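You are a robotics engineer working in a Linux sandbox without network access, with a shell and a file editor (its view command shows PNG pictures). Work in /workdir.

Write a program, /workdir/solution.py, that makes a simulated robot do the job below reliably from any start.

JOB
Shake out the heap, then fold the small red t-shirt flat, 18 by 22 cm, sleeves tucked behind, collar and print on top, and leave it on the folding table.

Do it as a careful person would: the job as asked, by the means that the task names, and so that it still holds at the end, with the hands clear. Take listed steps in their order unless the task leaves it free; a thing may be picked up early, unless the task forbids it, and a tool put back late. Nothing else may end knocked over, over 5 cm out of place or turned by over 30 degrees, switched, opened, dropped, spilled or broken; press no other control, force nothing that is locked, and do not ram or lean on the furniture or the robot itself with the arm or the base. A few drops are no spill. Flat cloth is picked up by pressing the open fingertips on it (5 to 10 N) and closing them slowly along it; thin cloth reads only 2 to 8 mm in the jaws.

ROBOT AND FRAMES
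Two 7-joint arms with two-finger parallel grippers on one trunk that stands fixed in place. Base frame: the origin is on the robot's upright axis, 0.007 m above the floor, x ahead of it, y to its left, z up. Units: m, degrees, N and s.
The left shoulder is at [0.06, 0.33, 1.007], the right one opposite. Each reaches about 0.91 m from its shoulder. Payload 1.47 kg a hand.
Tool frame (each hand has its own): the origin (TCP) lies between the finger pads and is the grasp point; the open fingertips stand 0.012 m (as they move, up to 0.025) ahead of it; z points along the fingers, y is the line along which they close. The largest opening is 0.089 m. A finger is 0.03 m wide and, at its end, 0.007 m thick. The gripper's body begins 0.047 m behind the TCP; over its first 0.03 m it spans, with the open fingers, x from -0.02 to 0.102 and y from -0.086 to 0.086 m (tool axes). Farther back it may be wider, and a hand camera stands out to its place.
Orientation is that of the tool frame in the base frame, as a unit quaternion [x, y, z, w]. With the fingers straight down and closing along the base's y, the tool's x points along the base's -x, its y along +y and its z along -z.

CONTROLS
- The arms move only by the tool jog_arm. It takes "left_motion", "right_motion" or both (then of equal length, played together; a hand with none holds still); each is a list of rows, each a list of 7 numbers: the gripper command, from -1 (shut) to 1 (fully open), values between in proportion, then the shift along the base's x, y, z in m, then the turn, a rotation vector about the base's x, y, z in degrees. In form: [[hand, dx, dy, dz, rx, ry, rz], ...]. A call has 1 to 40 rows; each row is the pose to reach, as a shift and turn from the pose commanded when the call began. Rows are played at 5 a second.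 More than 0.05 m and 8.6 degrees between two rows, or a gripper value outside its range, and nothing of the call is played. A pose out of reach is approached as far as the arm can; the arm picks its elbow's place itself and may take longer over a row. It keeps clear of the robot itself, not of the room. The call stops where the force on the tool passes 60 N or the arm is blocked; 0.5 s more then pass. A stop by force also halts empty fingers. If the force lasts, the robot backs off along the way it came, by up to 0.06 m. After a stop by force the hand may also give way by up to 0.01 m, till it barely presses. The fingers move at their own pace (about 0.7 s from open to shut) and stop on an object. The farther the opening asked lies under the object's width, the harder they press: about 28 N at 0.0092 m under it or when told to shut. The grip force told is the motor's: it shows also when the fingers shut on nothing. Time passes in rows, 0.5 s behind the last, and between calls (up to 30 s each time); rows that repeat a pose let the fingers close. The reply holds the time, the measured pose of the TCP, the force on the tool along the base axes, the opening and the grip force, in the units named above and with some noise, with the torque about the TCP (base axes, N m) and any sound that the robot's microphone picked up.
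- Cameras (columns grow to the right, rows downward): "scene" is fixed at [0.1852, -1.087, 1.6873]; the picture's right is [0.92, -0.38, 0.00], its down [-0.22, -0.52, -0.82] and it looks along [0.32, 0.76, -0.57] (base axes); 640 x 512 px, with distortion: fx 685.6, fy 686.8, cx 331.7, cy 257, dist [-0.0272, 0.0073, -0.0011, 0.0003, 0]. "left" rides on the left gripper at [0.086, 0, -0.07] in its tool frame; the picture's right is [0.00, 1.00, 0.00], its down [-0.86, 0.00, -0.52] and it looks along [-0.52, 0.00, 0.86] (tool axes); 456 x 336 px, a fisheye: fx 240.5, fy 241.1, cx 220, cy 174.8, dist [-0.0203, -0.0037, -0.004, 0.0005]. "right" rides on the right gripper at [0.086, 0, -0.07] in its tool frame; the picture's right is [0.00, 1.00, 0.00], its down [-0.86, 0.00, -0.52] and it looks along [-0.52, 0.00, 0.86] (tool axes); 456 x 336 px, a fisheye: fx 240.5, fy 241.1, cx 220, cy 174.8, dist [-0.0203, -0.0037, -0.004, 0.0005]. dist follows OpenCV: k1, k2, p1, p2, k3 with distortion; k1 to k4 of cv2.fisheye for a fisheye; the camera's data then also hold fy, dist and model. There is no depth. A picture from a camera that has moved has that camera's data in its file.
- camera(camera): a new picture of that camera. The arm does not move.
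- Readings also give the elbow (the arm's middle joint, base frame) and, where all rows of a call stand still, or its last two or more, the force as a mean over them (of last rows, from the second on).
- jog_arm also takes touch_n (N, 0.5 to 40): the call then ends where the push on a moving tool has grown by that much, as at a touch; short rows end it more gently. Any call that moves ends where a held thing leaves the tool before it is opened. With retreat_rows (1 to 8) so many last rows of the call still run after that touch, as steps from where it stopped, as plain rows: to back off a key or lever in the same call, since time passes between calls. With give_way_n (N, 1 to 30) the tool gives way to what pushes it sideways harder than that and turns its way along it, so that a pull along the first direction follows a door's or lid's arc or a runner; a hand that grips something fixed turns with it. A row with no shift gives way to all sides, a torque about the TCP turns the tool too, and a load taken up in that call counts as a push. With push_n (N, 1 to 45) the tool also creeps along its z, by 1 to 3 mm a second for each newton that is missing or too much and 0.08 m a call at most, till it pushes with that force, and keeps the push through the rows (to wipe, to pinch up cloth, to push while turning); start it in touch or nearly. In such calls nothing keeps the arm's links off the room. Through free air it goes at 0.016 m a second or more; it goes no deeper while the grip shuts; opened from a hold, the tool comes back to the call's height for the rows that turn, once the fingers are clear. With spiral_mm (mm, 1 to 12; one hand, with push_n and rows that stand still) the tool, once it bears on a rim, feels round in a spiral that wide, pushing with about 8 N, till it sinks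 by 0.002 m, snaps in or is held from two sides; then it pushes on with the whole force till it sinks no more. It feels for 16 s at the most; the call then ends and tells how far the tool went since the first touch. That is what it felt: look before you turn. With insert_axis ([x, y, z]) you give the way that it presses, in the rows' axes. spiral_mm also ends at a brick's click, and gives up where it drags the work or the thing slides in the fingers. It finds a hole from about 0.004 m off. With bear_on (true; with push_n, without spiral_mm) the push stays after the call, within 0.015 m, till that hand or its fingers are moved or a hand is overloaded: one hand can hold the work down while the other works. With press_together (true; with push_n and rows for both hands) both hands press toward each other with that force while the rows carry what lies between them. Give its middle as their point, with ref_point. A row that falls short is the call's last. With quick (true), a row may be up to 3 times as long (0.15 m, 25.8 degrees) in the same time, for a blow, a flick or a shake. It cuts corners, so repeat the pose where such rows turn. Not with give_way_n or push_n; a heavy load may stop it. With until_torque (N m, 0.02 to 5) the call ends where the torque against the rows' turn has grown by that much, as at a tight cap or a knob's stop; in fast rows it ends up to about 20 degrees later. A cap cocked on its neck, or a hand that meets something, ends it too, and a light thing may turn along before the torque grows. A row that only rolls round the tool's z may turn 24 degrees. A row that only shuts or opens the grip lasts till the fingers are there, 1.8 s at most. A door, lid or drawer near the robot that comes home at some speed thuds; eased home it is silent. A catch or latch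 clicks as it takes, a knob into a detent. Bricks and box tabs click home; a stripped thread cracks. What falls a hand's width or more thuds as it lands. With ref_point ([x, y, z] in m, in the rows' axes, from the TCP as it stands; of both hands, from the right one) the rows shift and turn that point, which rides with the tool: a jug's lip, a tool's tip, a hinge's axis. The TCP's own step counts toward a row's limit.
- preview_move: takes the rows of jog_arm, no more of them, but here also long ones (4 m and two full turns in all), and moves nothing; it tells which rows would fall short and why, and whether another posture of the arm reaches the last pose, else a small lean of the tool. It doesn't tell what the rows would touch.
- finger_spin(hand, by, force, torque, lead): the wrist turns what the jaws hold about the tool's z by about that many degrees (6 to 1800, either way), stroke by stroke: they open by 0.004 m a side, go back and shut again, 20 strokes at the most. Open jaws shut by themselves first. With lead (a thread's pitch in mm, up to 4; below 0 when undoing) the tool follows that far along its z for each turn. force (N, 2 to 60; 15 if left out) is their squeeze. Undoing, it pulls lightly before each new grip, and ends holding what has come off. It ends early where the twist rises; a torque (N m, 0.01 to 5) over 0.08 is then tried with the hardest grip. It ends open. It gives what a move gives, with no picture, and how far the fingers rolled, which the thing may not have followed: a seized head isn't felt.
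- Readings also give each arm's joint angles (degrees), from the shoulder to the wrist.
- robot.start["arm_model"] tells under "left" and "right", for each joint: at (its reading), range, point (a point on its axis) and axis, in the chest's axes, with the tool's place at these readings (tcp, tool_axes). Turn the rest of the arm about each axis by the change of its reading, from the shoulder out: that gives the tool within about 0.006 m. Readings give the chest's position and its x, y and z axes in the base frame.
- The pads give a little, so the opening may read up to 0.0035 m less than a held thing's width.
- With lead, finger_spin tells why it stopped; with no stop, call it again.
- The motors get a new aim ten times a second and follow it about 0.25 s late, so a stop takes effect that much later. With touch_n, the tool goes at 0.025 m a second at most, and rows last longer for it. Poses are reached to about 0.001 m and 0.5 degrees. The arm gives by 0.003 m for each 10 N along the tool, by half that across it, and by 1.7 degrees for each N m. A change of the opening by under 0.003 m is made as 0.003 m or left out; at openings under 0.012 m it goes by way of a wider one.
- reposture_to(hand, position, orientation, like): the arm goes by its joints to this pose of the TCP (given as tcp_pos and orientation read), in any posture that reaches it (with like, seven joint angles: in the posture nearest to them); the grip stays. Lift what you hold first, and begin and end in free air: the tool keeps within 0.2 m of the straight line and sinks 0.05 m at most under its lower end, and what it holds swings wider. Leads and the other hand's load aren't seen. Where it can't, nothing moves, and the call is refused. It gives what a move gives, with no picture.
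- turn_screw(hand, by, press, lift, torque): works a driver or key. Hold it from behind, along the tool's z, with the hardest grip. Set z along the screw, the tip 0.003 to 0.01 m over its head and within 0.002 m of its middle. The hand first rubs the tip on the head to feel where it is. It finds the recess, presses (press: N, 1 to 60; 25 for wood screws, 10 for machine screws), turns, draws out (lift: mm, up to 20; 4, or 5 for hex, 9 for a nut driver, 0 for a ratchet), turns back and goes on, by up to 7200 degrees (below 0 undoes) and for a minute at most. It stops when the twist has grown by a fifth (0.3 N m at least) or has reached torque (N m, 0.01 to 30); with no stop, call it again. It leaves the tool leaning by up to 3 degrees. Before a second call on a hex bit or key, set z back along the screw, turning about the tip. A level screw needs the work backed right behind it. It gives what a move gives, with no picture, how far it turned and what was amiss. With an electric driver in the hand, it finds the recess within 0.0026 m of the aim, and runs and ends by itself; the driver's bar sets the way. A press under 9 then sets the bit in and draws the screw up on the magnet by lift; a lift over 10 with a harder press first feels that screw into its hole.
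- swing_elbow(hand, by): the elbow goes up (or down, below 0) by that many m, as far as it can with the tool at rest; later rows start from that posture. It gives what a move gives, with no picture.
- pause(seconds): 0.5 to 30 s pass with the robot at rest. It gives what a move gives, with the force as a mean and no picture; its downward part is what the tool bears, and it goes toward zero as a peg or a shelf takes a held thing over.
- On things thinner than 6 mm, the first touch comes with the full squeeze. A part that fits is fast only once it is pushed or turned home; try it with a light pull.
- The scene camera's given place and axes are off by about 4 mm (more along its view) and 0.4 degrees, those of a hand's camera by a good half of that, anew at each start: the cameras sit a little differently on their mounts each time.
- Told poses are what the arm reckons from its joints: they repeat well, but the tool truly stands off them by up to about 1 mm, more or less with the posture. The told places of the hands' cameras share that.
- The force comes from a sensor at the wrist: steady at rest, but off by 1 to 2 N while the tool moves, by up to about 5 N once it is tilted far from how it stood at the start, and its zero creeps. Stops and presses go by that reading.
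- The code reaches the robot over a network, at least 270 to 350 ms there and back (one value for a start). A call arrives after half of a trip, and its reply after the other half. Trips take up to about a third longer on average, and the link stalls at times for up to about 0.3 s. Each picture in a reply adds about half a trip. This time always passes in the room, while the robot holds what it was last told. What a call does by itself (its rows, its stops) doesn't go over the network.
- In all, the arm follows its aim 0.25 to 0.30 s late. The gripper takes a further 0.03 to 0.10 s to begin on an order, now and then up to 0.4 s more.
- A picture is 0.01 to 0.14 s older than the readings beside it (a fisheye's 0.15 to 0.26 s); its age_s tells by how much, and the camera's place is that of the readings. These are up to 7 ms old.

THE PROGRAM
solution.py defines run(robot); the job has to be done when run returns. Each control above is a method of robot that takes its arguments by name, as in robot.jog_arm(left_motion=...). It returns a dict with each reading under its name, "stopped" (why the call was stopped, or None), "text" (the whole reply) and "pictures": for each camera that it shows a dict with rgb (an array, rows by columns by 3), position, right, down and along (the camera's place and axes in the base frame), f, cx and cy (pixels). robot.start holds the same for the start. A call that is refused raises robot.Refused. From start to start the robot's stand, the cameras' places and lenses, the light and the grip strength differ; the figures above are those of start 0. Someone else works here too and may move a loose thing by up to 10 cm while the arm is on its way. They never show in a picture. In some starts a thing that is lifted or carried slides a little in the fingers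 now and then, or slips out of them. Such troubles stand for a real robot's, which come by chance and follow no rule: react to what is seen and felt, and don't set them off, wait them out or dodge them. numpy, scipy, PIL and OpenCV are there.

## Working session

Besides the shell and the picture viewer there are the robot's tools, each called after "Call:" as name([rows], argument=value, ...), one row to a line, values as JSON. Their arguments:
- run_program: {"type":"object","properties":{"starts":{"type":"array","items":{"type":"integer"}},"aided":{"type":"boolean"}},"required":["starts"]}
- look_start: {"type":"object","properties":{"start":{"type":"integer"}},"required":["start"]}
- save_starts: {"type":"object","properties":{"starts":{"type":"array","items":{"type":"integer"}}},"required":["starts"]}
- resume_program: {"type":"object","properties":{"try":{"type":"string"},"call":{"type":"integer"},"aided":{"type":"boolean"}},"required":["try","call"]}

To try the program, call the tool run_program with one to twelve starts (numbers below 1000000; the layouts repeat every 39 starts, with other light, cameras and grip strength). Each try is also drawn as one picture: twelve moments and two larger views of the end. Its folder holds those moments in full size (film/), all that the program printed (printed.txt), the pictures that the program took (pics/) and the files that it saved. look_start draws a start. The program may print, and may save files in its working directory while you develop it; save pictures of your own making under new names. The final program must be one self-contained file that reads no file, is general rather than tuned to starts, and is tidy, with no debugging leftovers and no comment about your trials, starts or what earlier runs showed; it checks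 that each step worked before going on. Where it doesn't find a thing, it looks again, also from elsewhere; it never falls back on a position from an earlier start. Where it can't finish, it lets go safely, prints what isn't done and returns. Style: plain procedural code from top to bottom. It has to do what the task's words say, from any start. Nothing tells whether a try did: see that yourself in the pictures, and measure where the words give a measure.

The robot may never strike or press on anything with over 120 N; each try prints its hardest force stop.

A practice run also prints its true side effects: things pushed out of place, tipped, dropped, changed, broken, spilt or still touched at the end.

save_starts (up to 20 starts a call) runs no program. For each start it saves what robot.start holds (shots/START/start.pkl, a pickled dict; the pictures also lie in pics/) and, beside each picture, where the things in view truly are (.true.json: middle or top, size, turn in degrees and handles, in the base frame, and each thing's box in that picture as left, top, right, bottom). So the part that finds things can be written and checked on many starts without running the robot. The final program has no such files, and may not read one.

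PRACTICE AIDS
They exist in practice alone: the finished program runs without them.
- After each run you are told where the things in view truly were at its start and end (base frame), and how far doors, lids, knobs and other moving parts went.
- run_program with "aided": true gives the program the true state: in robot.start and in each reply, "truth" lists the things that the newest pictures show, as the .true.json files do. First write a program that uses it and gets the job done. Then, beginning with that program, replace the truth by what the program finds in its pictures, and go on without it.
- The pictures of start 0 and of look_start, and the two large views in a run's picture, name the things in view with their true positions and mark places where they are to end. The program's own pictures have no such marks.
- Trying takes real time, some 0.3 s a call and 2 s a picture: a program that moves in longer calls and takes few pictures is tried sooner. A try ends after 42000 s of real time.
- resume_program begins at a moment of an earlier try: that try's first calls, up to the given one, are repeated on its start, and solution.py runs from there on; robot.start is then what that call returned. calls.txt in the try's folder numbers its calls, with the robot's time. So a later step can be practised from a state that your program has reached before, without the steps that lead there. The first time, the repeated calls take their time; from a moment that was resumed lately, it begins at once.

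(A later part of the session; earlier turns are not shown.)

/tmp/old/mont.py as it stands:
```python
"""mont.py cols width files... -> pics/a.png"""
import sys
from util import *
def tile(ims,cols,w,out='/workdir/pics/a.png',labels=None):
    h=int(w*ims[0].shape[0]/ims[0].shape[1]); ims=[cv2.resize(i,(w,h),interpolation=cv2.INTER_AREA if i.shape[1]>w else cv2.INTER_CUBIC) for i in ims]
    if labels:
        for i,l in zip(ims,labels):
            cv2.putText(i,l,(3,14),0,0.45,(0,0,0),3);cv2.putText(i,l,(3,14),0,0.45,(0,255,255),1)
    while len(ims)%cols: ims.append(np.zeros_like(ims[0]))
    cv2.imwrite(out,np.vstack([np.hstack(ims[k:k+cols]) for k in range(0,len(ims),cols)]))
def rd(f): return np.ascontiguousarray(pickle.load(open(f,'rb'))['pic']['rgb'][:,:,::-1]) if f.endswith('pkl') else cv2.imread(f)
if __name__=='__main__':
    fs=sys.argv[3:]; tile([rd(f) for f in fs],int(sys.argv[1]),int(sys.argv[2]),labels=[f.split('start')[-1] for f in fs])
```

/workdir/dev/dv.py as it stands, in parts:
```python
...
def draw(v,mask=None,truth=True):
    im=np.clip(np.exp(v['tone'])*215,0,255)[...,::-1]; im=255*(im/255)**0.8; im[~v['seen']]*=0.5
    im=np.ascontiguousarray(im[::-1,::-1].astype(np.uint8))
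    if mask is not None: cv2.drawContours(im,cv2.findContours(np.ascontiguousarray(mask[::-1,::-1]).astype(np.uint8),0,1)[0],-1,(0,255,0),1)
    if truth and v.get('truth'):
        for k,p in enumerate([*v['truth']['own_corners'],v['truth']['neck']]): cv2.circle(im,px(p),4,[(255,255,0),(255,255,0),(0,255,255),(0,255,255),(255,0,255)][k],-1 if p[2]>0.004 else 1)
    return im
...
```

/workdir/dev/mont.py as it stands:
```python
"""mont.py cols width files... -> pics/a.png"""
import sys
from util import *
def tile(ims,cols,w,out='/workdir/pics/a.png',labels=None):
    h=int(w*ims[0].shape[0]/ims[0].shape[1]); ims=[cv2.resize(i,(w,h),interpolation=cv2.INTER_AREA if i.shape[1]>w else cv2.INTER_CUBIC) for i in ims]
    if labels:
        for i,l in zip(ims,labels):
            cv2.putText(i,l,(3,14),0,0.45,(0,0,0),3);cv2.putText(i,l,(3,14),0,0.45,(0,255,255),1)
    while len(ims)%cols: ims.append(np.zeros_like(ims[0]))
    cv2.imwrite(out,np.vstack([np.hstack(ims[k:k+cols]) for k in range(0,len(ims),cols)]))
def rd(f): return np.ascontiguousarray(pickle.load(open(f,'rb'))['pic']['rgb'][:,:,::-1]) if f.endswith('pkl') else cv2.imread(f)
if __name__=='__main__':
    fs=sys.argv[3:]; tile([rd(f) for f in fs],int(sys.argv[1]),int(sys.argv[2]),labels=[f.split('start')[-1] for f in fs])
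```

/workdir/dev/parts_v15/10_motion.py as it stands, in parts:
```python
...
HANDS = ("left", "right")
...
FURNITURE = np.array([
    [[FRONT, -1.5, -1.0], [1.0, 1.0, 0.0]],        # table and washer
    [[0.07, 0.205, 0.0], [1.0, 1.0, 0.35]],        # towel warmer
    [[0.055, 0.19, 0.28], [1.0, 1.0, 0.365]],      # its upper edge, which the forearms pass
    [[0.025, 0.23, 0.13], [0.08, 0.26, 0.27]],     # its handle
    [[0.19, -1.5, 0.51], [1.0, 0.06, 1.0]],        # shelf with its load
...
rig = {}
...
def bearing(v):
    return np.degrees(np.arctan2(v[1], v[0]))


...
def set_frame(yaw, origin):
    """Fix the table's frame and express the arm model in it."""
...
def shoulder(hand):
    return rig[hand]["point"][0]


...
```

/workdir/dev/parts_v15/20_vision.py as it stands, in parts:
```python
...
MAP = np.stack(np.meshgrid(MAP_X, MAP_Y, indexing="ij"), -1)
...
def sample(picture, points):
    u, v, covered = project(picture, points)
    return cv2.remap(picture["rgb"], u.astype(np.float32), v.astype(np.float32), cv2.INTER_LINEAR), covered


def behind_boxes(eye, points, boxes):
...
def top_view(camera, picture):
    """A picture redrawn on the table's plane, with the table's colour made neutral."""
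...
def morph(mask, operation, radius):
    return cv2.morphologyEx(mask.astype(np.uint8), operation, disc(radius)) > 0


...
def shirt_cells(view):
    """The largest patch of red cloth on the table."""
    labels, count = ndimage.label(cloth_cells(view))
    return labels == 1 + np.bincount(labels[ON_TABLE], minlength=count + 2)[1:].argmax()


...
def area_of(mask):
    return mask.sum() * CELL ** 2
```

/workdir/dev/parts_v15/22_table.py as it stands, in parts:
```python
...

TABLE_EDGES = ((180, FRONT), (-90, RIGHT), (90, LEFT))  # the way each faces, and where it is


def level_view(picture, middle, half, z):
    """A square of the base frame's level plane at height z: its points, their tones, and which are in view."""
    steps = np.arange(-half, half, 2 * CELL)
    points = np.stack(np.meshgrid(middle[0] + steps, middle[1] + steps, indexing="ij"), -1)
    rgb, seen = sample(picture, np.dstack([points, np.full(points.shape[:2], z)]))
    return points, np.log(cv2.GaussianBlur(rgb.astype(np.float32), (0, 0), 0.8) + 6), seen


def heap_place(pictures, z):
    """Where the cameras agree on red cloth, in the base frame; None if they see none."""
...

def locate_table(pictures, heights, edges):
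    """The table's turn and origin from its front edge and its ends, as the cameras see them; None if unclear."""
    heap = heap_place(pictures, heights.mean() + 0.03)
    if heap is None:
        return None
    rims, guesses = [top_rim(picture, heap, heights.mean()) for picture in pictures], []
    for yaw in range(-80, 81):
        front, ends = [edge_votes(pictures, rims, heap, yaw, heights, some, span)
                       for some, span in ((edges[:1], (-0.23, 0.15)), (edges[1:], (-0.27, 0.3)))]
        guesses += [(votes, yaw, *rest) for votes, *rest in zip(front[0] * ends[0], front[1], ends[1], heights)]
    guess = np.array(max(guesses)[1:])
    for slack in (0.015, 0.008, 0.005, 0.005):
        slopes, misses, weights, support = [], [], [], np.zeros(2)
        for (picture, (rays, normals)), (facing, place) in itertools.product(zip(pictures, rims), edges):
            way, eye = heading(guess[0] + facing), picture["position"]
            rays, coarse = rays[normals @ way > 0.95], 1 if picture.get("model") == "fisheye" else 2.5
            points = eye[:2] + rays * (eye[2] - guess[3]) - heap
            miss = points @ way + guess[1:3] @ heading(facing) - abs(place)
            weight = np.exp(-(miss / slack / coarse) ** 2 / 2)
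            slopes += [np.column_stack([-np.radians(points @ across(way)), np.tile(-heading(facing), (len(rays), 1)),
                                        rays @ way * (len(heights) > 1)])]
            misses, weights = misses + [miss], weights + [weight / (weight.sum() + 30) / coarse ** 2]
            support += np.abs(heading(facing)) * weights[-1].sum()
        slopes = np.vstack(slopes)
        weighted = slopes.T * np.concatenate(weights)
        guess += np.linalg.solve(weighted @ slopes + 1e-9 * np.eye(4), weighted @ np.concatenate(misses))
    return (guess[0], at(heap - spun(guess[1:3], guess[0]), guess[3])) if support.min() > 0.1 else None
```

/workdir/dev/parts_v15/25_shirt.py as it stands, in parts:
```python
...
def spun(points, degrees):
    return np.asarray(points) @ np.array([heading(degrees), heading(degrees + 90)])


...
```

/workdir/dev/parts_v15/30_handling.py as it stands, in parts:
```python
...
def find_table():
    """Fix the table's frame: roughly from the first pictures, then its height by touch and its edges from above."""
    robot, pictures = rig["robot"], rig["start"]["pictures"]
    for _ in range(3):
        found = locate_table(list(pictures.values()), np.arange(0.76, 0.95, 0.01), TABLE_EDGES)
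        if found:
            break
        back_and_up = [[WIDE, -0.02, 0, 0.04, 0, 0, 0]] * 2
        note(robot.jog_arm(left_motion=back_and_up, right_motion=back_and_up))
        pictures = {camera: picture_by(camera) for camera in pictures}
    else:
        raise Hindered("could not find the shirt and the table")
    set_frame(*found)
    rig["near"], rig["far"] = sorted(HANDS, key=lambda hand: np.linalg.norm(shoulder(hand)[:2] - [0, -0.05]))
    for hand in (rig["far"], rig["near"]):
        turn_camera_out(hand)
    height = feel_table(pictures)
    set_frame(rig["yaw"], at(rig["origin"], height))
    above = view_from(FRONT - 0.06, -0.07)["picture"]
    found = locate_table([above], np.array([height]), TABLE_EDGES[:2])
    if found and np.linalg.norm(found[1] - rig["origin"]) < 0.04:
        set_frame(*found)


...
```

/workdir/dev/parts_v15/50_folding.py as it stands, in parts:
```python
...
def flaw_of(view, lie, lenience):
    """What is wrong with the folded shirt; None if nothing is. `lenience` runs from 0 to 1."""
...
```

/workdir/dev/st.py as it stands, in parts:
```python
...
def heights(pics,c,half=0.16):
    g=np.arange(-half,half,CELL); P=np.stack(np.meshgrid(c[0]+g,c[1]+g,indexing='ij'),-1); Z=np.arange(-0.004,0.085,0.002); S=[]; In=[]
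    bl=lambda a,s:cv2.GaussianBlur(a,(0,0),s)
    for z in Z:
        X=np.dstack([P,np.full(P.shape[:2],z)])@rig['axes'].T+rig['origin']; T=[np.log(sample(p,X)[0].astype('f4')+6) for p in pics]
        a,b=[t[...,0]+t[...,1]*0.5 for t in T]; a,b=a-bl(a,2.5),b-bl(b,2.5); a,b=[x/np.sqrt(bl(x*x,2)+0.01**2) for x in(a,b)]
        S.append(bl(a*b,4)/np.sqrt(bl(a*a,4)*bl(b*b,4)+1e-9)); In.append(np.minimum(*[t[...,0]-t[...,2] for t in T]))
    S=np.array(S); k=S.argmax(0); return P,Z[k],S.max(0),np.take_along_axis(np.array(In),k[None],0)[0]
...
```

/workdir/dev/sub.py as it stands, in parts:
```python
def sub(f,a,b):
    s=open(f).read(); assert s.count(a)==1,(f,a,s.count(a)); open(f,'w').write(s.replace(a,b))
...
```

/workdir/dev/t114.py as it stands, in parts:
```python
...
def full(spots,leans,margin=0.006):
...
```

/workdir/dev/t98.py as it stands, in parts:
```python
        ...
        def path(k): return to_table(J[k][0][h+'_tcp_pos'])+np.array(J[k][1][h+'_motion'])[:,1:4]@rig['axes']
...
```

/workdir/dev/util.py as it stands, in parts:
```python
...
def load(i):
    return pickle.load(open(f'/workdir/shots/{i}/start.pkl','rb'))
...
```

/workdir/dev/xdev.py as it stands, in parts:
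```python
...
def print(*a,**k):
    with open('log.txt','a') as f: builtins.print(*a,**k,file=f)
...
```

View /workdir/pics/a.png

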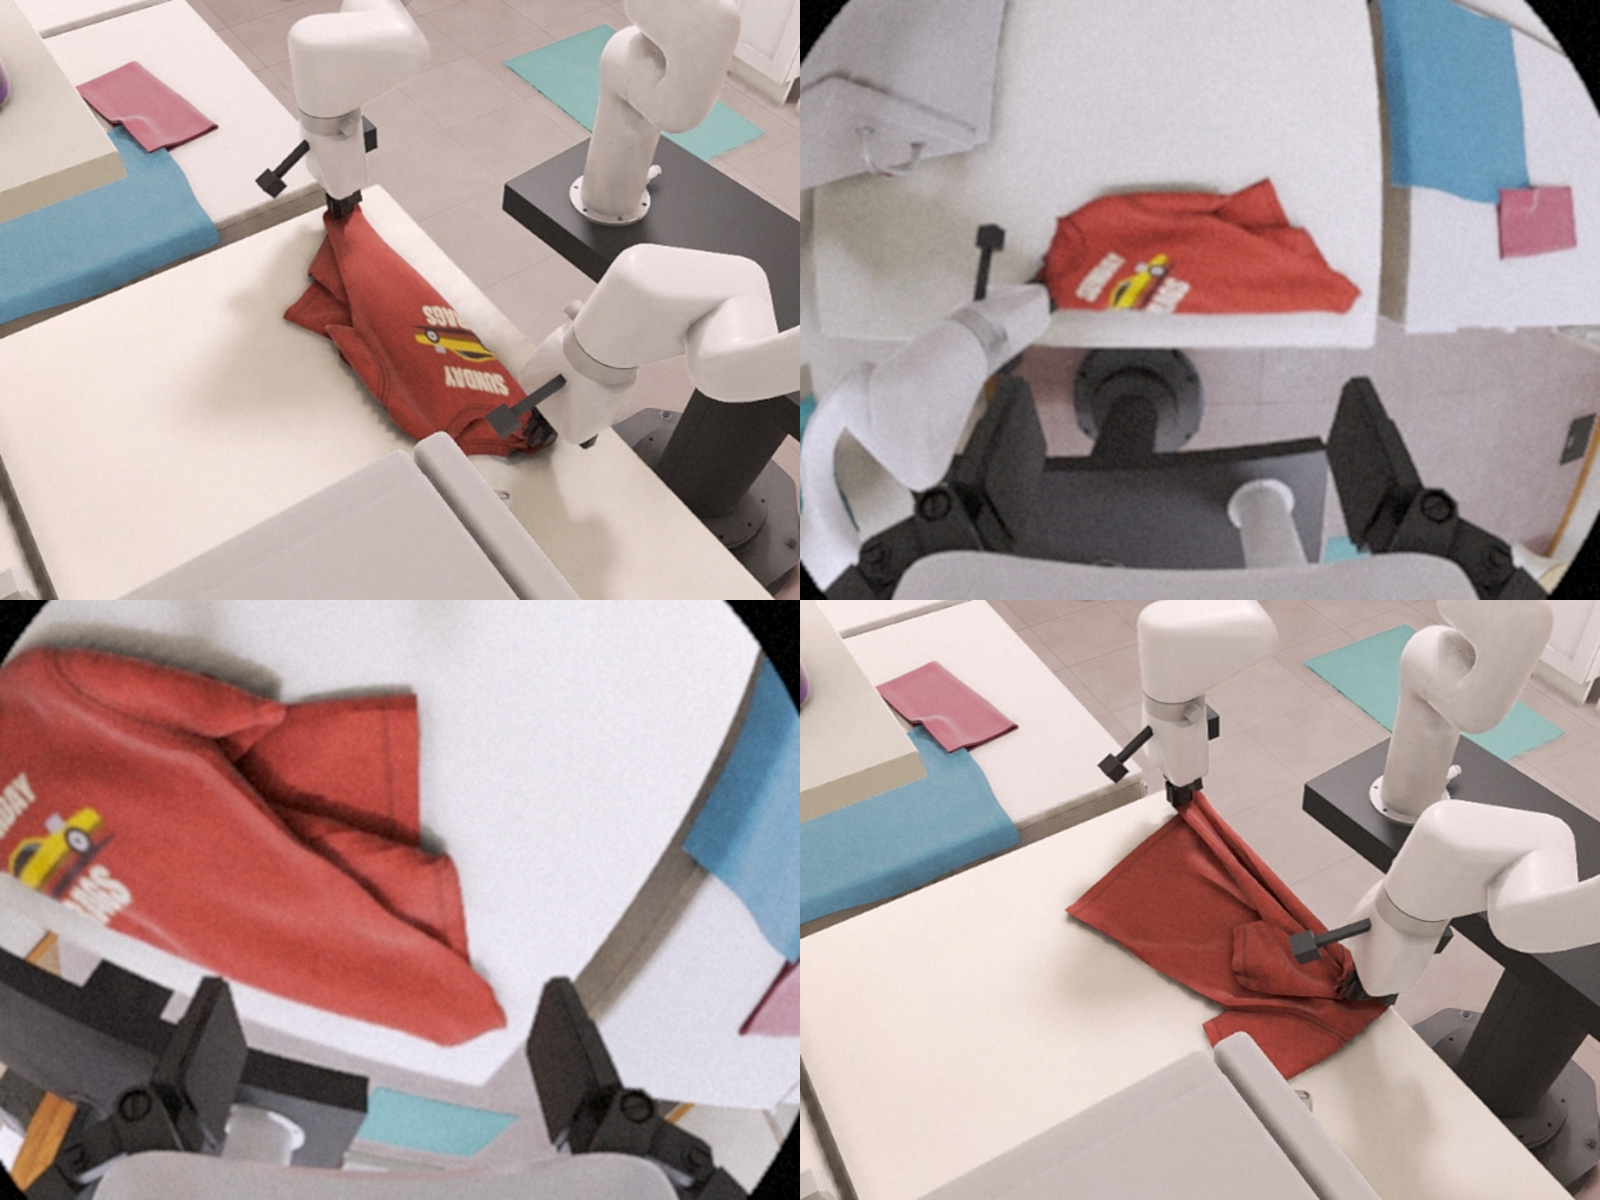

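```bash
cd /workdir/dev; cat > cl.py <<'EOF'
"""helpers for clean (unaided) runs: views rebuilt from pics/"""
from dv import *
TOP={1000:.86,1001:.847,1002:.844,1003:.847,1004:.843,1005:.855,1006:.861,1007:.856,1008:.848,1009:.862,1010:.846,1011:.847}
if os.path.exists('tops.json'): TOP.update({int(k):v for k,v in json.load(open('tops.json')).items()})
def pic_of(f):
    p=json.load(open(f[:-4]+'.json')); p={k:np.array(v) if isinstance(v,list) else v for k,v in p.items()}; p['rgb']=np.ascontiguousarray(cv2.imread(f)[...,::-1]); return p
def hidden_cells(camera,eye):
    coarse=MAP[1::3,1::3]; h=behind_boxes(eye,np.dstack([coarse,np.full(coarse.shape[:2],0.004)]),FURNITURE[[1,3]])
    return cv2.resize(h.astype(np.float32),MAP.shape[1::-1])>0
import dv; dv.hidden_cells=hidden_cells
def open_run(d):
    s=int(d.split('start')[-1]); fs=sorted(glob.glob(d+'/pics/*.png'),key=lambda f:int(f.split('/')[-1].split('_')[0]))
    tops=[f for f in fs[3:] if 'scene' not in f and json.load(open(f[:-4]+'.json'))['position'][2]>TOP[s]+0.5]
    rig['start']=load(s%39); set_frame(*locate_table([pic_of(tops[0])],np.array([TOP[s]]),TABLE_EDGES[:2]))
    rig["near"], rig["far"] = sorted(HANDS, key=lambda hand: np.linalg.norm(shoulder(hand)[:2] - [0, -0.05]))
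    T=[float(l.split()[1]) for l in open(d+'/calls.txt') if 'camera' in l]; rig['T']=dict(zip(fs[3:],T))
    return fs,tops
def vw(f):
    v=top_view('x',pic_of(f)); v['shirt']=shirt_cells(v); return v
def packet_angle(v):
    """direction from collar to fold (the lie's angle)"""
    red,yellow=-np.diff(v['tone']).transpose(2,0,1); inner=morph(v['shirt'],cv2.MORPH_ERODE,0.006)
    car=inner&(yellow>np.median(yellow[v['shirt']])+0.45)
    if car.sum()<50: return None
    P=MAP[car]; w,e=np.linalg.eigh(np.cov(P.T)); a=e[:,0]
    if a@(P.mean(0)-MAP[v['shirt']].mean(0))<0: a=-a
    return bearing(a)
EOF
cat > t130.py <<'EOF'
from cl import *
ims=[];lab=[]
dv.log=lambda *a: print('   ',*[round(float(x),3) if not isinstance(x,str) else x for x in a],end=' ')
for d in sys.argv[3:]:
    fs,tops=open_run(d); V=[(f,vw(f)) for f in tops]
    pk=[i for i,(f,v) in enumerate(V) if i>3 and 0.025<area_of(v['shirt'])<0.052 and packet_angle(v) is not None]
    for i in pk:
        if i-1 not in pk or rig['T'][V[i][0]]-rig['T'][V[i-1][0]]<40: continue
        f,v=V[i]; a=packet_angle(v); print(d.split('start')[-1],f.split('/')[-1],rig['T'][f],end=' '); fl=flaw_of(v,{'angle':a},0); print(fl)
        c=MAP[v['shirt']].mean(0); g=np.linspace(.15,-.15,300); P=c+spun(np.stack(np.meshgrid(-g,-g,indexing='ij'),-1),a)
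        im=sample(v['picture'],np.dstack([P,np.full(P.shape[:2],0.015)])@rig['axes'].T+rig['origin'])[0][...,::-1]
        ims.append(np.ascontiguousarray((255*(im/255)**0.75).astype('u1'))); lab.append(d.split('start')[-1]+f" {rig['T'][f]:.0f}s "+('END' if i>=len(V)-2 else 'redo'))
tile(ims,int(sys.argv[1]),int(sys.argv[2]),labels=lab)
EOF
time python3 t130.py 6 300 ../runs/034_start*
```

```text
1000 170_right.png 355.7     rect 0.184 0.243 0.894 101.92 0.004 0.008 the fold is off size, 18 by 24 cm
1000 496_right.png 1124.1     rect 0.185 0.218 0.91 90.28 0.003 -0.009 None
1001 193_right.png 380.3     rect 0.171 0.223 0.836 75.56 0.011 0.008 NoneTraceback (most recent call last):
  File "/workdir/dev/t130.py", line 5, in <module>
    fs,tops=open_run(d); V=[(f,vw(f)) for f in tops]
            ~~~~~~~~^^^
  File "/workdir/dev/cl.py", line 14, in open_run
    rig['start']=load(s%39); set_frame(*locate_table([pic_of(tops[0])],np.array([TOP[s]]),TABLE_EDGES[:2]))
                             ~~~~~~~~~^^^^^^^^^^^^^^^^^^^^^^^^^^^^^^^^^^^^^^^^^^^^^^^^^^^^^^^^^^^^^^^^^^^^^
TypeError: dv.set_frame() argument after * must be an iterable, not NoneType

real	0m2.693s
user	0m2.477s
sys	0m0.294s
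```

View /workdir/pics/a.png

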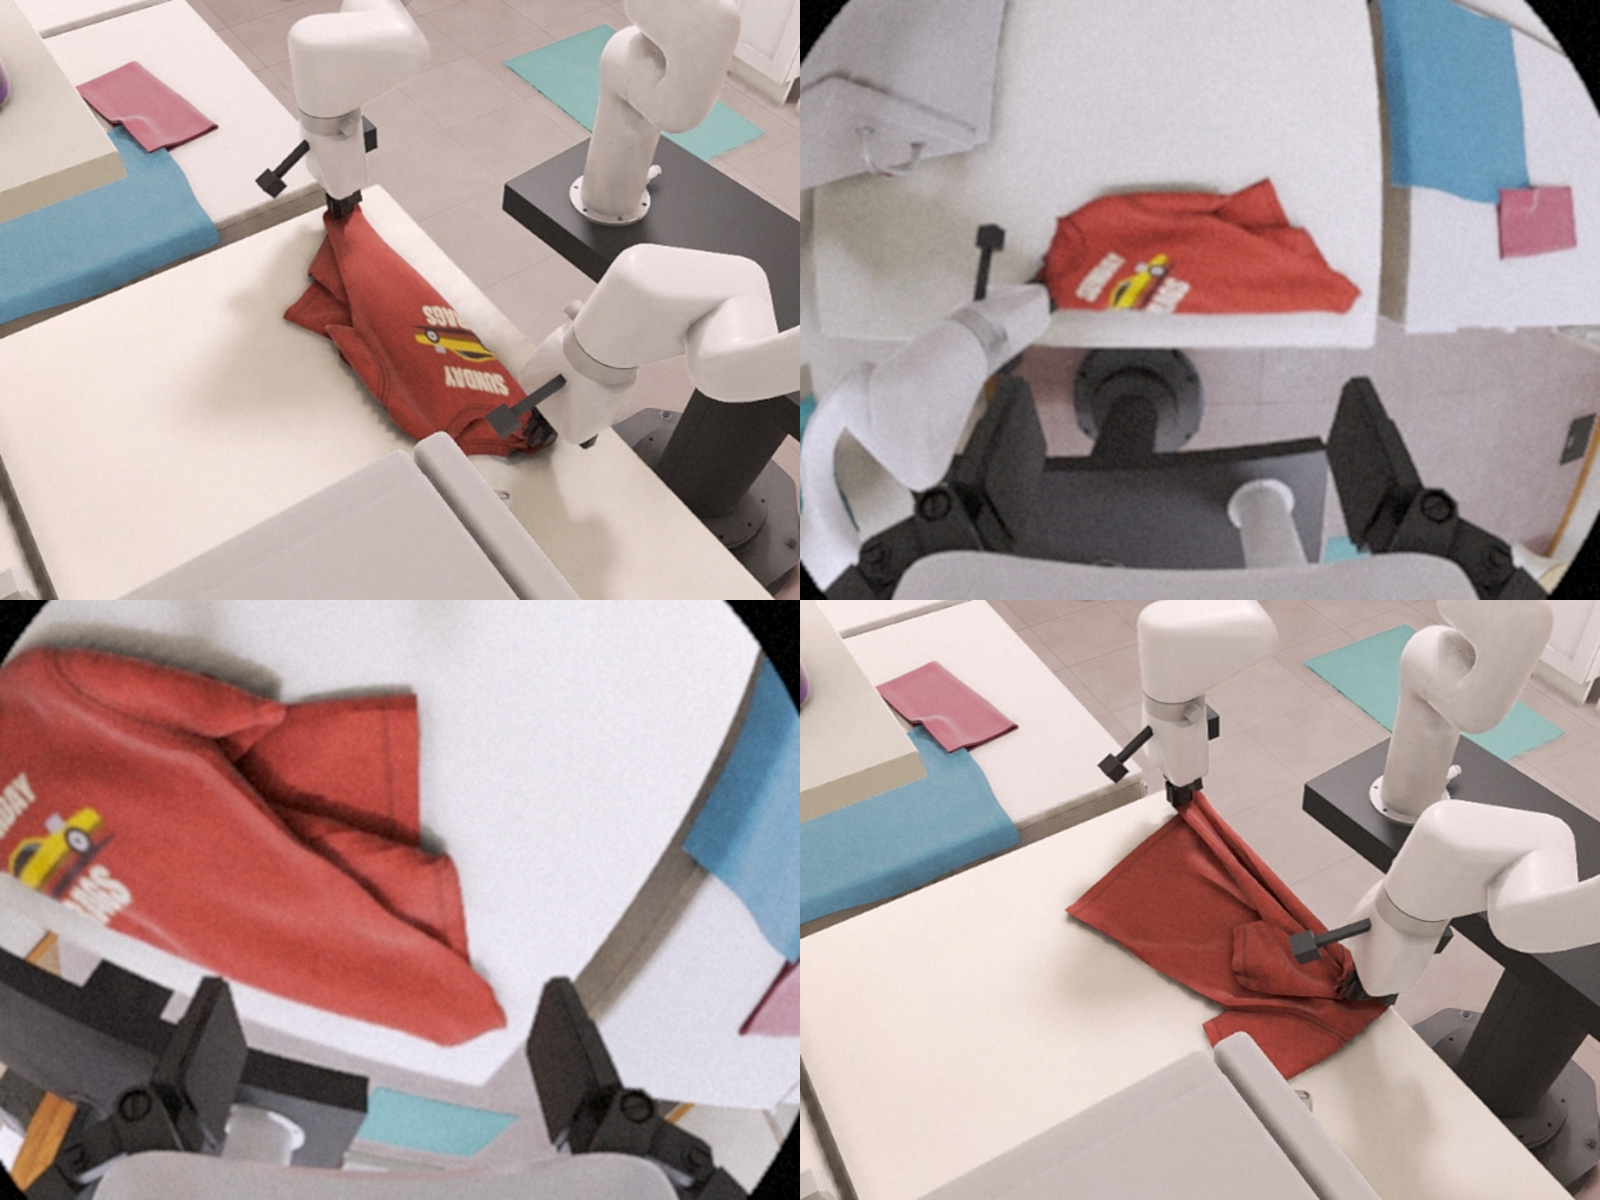

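```bash
cd /workdir/dev; cat > t131.py <<'EOF'
from cl import *
ims=[];lab=[]
for d in sorted(glob.glob('../runs/034_start*')):
    s=int(d.split('start')[-1]); fs=sorted(glob.glob(d+'/pics/*.png'),key=lambda f:int(f.split('/')[-1].split('_')[0]))
    tops=[f for f in fs[3:] if 'scene' not in f and json.load(open(f[:-4]+'.json'))['position'][2]>TOP[s]+0.5]
    p=pic_of(tops[0]); r=locate_table([p],np.array([TOP[s]]),TABLE_EDGES[:2]); q=locate_table([pic_of(f) for f in fs[:3]],np.arange(0.76,0.95,0.01),TABLE_EDGES)
    print(s,tops[0][-14:],heap_place([p],TOP[s]+.03),r and (round(r[0],1),r[1].round(3)),q and (round(q[0],1),q[1].round(3)))
    ims.append(p['rgb'][...,::-1].copy());lab.append(str(s))
tile(ims,4,380,labels=lab)
EOF
python3 t131.py
```

```text
1000 /009_right.png [ 0.52 -0.06] (np.float64(0.1), array([ 0.635, -0.104,  0.86 ])) (np.float64(0.3), array([ 0.626, -0.105,  0.857]))
1001 /010_right.png [ 0.552 -0.072] (np.float64(-4.8), array([ 0.62 , -0.166,  0.847])) (np.float64(-4.3), array([ 0.608, -0.156,  0.852]))
1002 s/009_left.png None None (np.float64(48.5), array([0.52 , 0.396, 0.844]))
1003 /010_right.png [ 0.56  -0.124] (np.float64(-5.3), array([ 0.615, -0.167,  0.847])) (np.float64(-5.3), array([ 0.605, -0.165,  0.847]))
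1004 /009_right.png [ 0.356 -0.5  ] (np.float64(-43.1), array([ 0.391, -0.515,  0.843])) (np.float64(-43.3), array([ 0.391, -0.509,  0.841]))
1005 /010_right.png [ 0.524 -0.164] (np.float64(-2.4), array([ 0.634, -0.161,  0.855])) (np.float64(-2.5), array([ 0.622, -0.163,  0.855]))
1006 s/010_left.png None None (np.float64(47.0), array([0.526, 0.378, 0.857]))
1007 s/009_left.png [0.46  0.332] (np.float64(46.7), array([0.519, 0.391, 0.856])) (np.float64(45.5), array([0.524, 0.381, 0.853]))
1008 s/010_left.png [0.364 0.344] (np.float64(48.6), array([0.48 , 0.395, 0.848])) (np.float64(47.9), array([0.482, 0.39 , 0.844]))
1009 /009_right.png [ 0.544 -0.084] (np.float64(0.3), array([ 0.633, -0.105,  0.862])) (np.float64(0.4), array([ 0.622, -0.103,  0.861]))
1010 /010_right.png [ 0.548 -0.076] (np.float64(-3.1), array([ 0.617, -0.16 ,  0.846])) (np.float64(-2.6), array([ 0.609, -0.16 ,  0.848]))
1011 s/009_left.png [0.4   0.364] (np.float64(50.7), array([0.479, 0.404, 0.847])) (np.float64(50.6), array([0.476, 0.4  , 0.844]))
```

```bash
cd /workdir/dev; cat > t132.py <<'EOF'
from cl import *
for d in sorted(glob.glob('../runs/034_start*')):
    s=int(d.split('start')[-1]); fs=sorted(glob.glob(d+'/pics/*.png'),key=lambda f:int(f.split('/')[-1].split('_')[0])); out=[]
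    for f in fs[:4]:
        picture=pic_of(f); points, tone, seen = level_view(picture, (0.6, 0.0), 0.5, TOP[s]+.03)
        pixels = np.log(picture["rgb"].reshape(-1, 3) + 6.0)
        tone -= np.median(pixels[pixels[:, 1] >= np.percentile(pixels[:, 1], 70)], axis=0)
        red, yellow = tone[..., 0] - tone[..., 1], tone[..., 1] - tone[..., 2]
        m=seen & (red > 0.4) & (red > yellow + 0.1)
        out.append(f"{f.split('_')[-1][:-4]:5s} {cv2.GaussianBlur((m & (red > 0.58)).astype(np.float32), (0, 0), 15).max():.2f} red {np.median(red[m]) if m.any() else 0:.2f}")
    print(s,*out,sep=' | ')
EOF
python3 t132.py
```

```text
1000 | scene 0.66 red 0.82 | left  0.60 red 0.87 | right 0.52 red 0.89 | right 0.55 red 0.88
1001 | scene 0.64 red 0.89 | left  0.39 red 0.86 | right 0.53 red 0.92 | right 0.57 red 0.92
1002 | scene 0.16 red 0.68 | left  0.15 red 0.68 | right 0.62 red 0.82 | left  0.36 red 0.59
1003 | scene 0.44 red 0.80 | left  0.46 red 0.91 | right 0.56 red 0.94 | right 0.46 red 0.87
1004 | scene 0.79 red 0.78 | left  0.36 red 0.76 | right 0.62 red 0.89 | right 0.67 red 0.89
1005 | scene 0.70 red 0.93 | left  0.62 red 0.92 | right 0.65 red 0.94 | right 0.65 red 0.98
1006 | scene 0.52 red 0.86 | left  0.53 red 0.78 | right 0.48 red 0.76 | left  0.39 red 0.61
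1007 | scene 0.63 red 0.97 | left  0.57 red 1.02 | right 0.67 red 1.04 | left  0.42 red 0.50
1008 | scene 0.48 red 0.63 | left  0.53 red 0.66 | right 0.57 red 0.79 | left  0.51 red 0.55
1009 | scene 0.09 red 0.69 | left  0.61 red 0.77 | right 0.22 red 0.70 | right 0.54 red 0.79
1010 | scene 0.64 red 0.73 | left  0.50 red 0.79 | right 0.40 red 0.72 | right 0.51 red 0.74
1011 | scene 0.58 red 0.76 | left  0.59 red 0.69 | right 0.63 red 0.69 | left  0.53 red 0.56
```

View /workdir/pics/a.png

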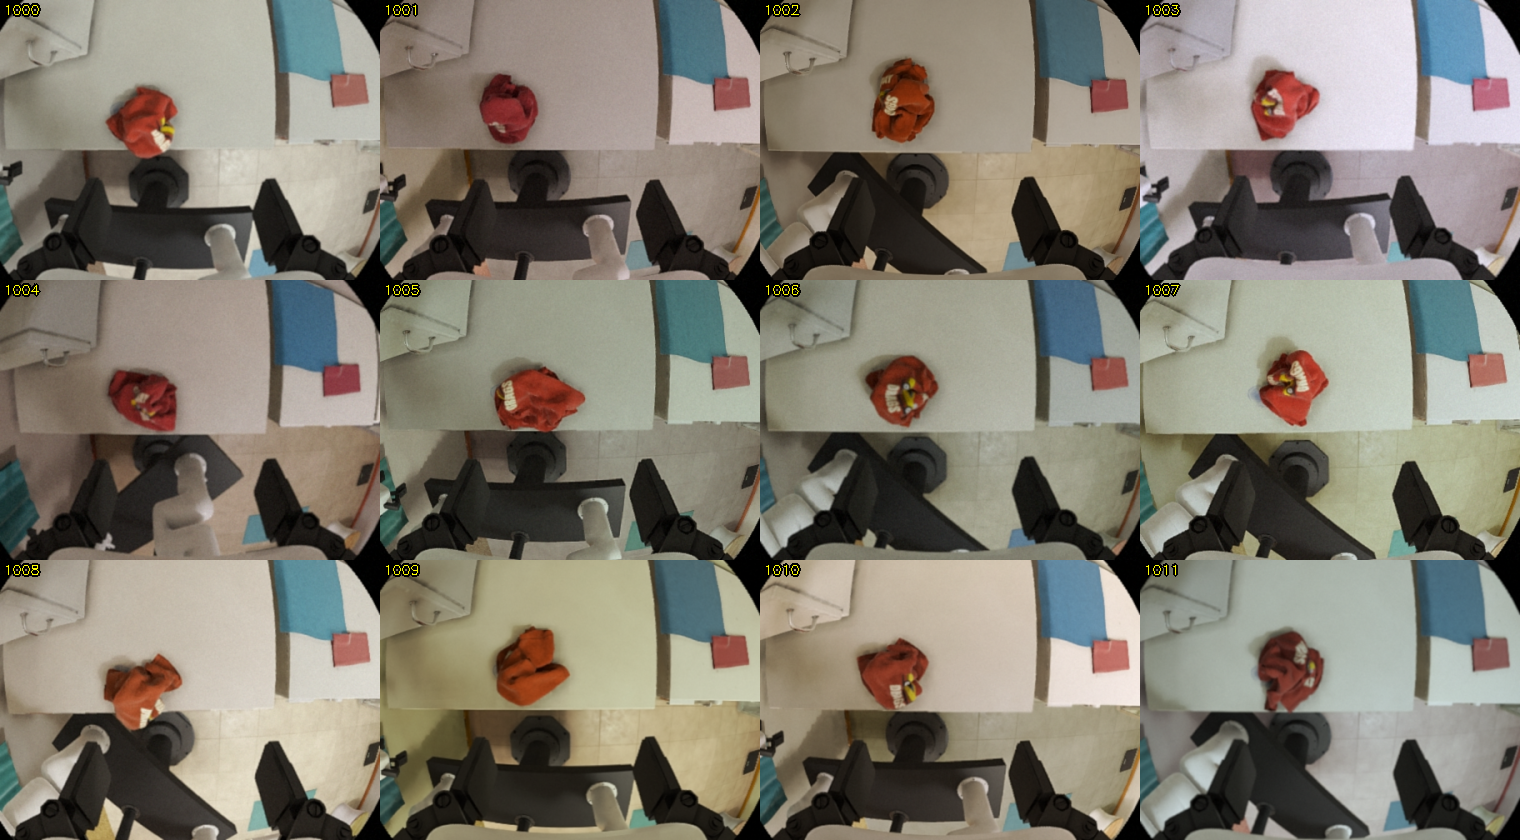

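```bash
cd /workdir/dev; cat > ed.py <<'EOF'
from sub import *
T='parts/22_table.py'
sub(T,'''def locate_table(pictures, heights, edges):
    """The table's turn and origin from its front edge and its ends, as the cameras see them; None if unclear."""
    heap = heap_place(pictures, heights.mean() + 0.03)
    if heap is None:
        return None
''','''def locate_table(pictures, heap, heights, edges):
    """The turn and origin of the table under the heap, from its front edge and its ends; None if they are unclear."""
''')
sub(H,'''        found = locate_table(list(pictures.values()), np.arange(0.76, 0.95, 0.01), TABLE_EDGES)
''','''        heap = heap_place(pictures.values(), TABLE_HEIGHTS.mean() + 0.03)
        found = heap is not None and locate_table(pictures.values(), heap, TABLE_HEIGHTS, TABLE_EDGES)
''')
sub(H,'locate_table([above], np.array','locate_table([above], heap, np.array')
sub(T,'''# the way each faces, and where it is
''','''# the way each faces, and where it is
TABLE_HEIGHTS = np.arange(0.76, 0.95, 0.01)
''')
sub('cl.py',"locate_table([pic_of(tops[0])],np","locate_table([pic_of(tops[0])],heap_place([pic_of(f) for f in fs[:3]],.88),np")
EOF
python3 ed.py; time python3 t130.py 6 300 ../runs/034_start*
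```

```text
1000 170_right.png 355.7     rect 0.183 0.245 0.892 101.88 0.004 0.009 the fold is off size, 18 by 24 cm
1000 496_right.png 1124.1     rect 0.185 0.218 0.909 89.76 0.003 -0.009 None
1001 193_right.png 380.3     rect 0.171 0.223 0.836 75.56 0.011 0.008 None
1002 292_left.png 577.5     rect 0.182 0.231 0.905 95.2 0.014 0.015 None
1003 351_right.png 736.4     rect 0.185 0.213 0.817 72.72 0.02 0.006 the fold is lopsided
1003 599_right.png 1345.9     rect 0.186 0.222 0.881 94.52 0.019 0.007 the fold is lopsided
1003 824_right.png 1911.9     rect 0.187 0.23 0.892 103.48 0.018 0.006 the fold is lopsided
1004 243_right.png 542.4     rect 0.206 0.226 0.835 95.36 0.007 0.011 the fold is off size, 21 by 23 cm
1004 581_right.png 1349.0     rect 0.188 0.226 0.824 94.32 0.01 0.007 the shirt hangs over the table's edge
1004 779_right.png 1908.5     rect 0.213 0.218 0.749 82.24 0.015 -0.028 the fold is off size, 21 by 22 cm
1004 970_right.png 2445.4     rect 0.215 0.218 0.779 90.72 0.003 0.002 the fold is off size, 22 by 22 cm
1005 191_right.png 402.9     rect 0.171 0.219 0.834 67.64 0.002 0.016 None
1006 213_left.png 438.7     rect 0.182 0.207 0.87 68.12 0.015 0.013 None
1007 305_left.png 621.0     rect 0.185 0.214 0.84 64.32 0.009 0.019 None
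1008 207_left.png 427.9     rect 0.184 0.214 0.847 75.44 0.001 0.013 None
1009 169_right.png 321.8     rect 0.192 0.23 0.892 95.96 0.011 0.011 None
1010 170_right.png 358.8     rect 0.179 0.218 0.871 71.68 0.014 0.009 None
1011 194_left.png 370.6     rect 0.176 0.212 0.862 72.64 0.005 0.017 None
real	0m13.473s
user	0m12.839s
sys	0m1.057s
```

View /workdir/pics/a.png

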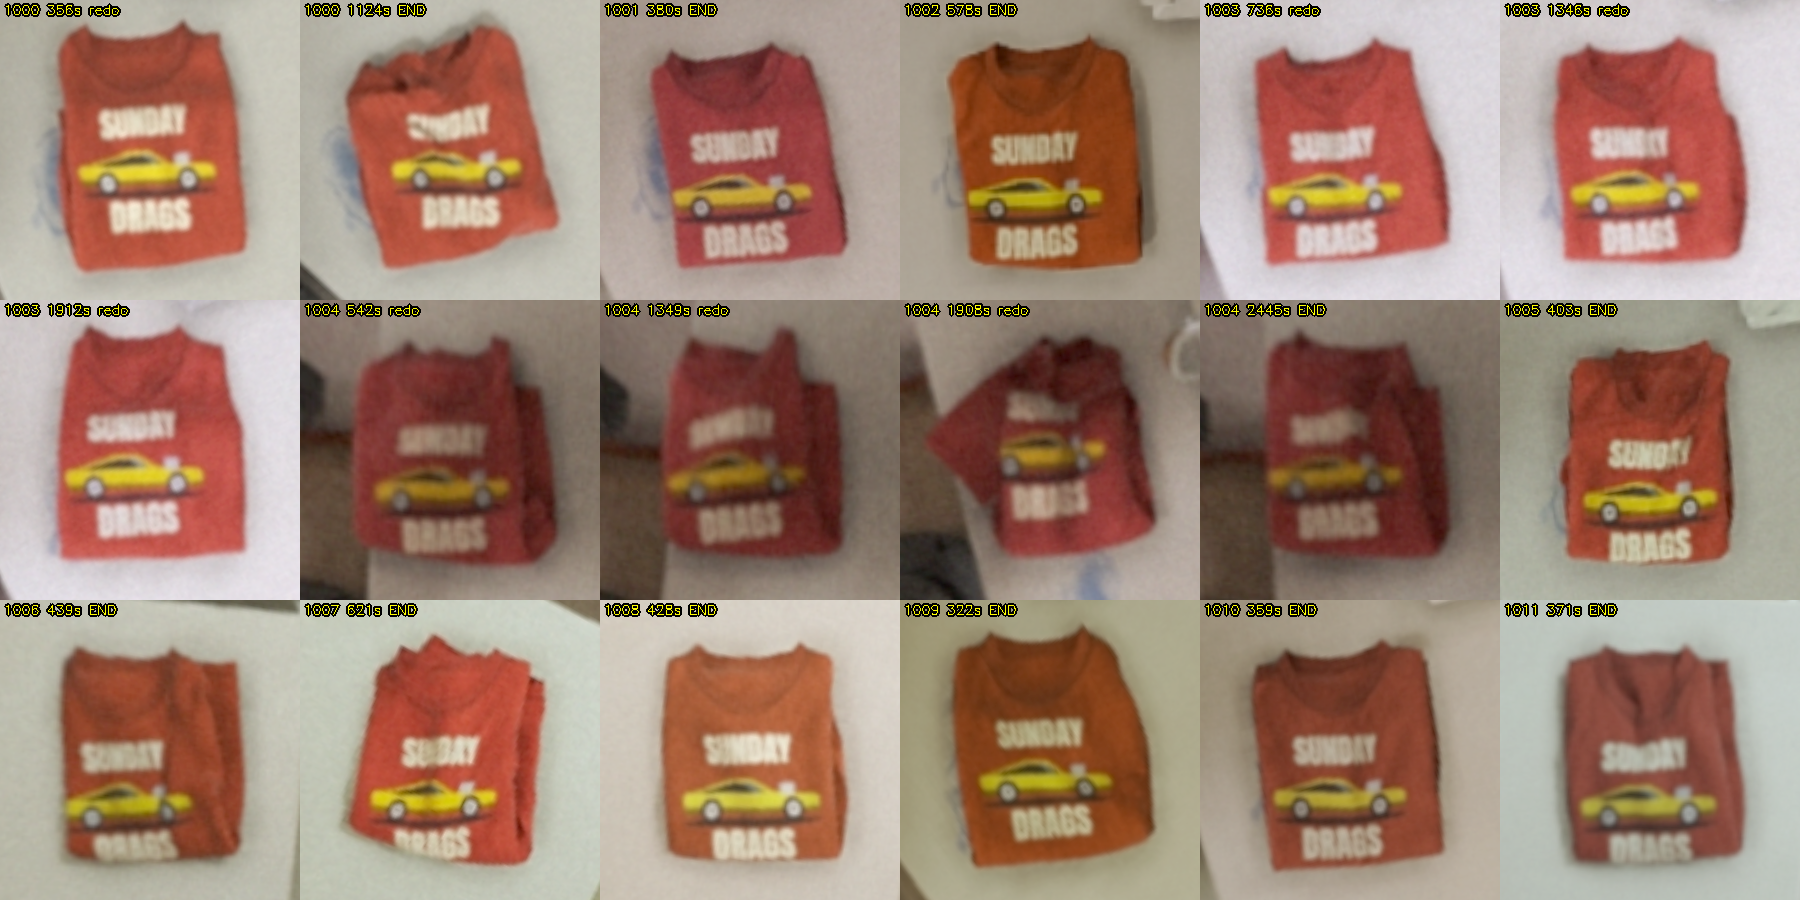

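```bash
cd /workdir/dev; cat > t133.py <<'EOF'
from cl import *
ims=[];lab=[]
for a in sys.argv[3:]:
    d,*r=a.split(':'); d='../runs/'+d; fs,tops=open_run(d); last=-99
    for f in tops[1:]:
        t=rig['T'][f]
        if t-last<7 or r and not float(r[0])<t<float(r[1]): continue
        last=t; v=vw(f); ims.append(draw(v,v['shirt'] if os.environ.get('M') else None)[40:345,120:540]); lab.append(d.split('start')[-1][2:]+f" {t:.0f}s")
tile(ims,int(sys.argv[1]),int(sys.argv[2]),labels=lab)
EOF
python3 t133.py 10 196 034_start1003:0:2020
```

```text
(no output)
```

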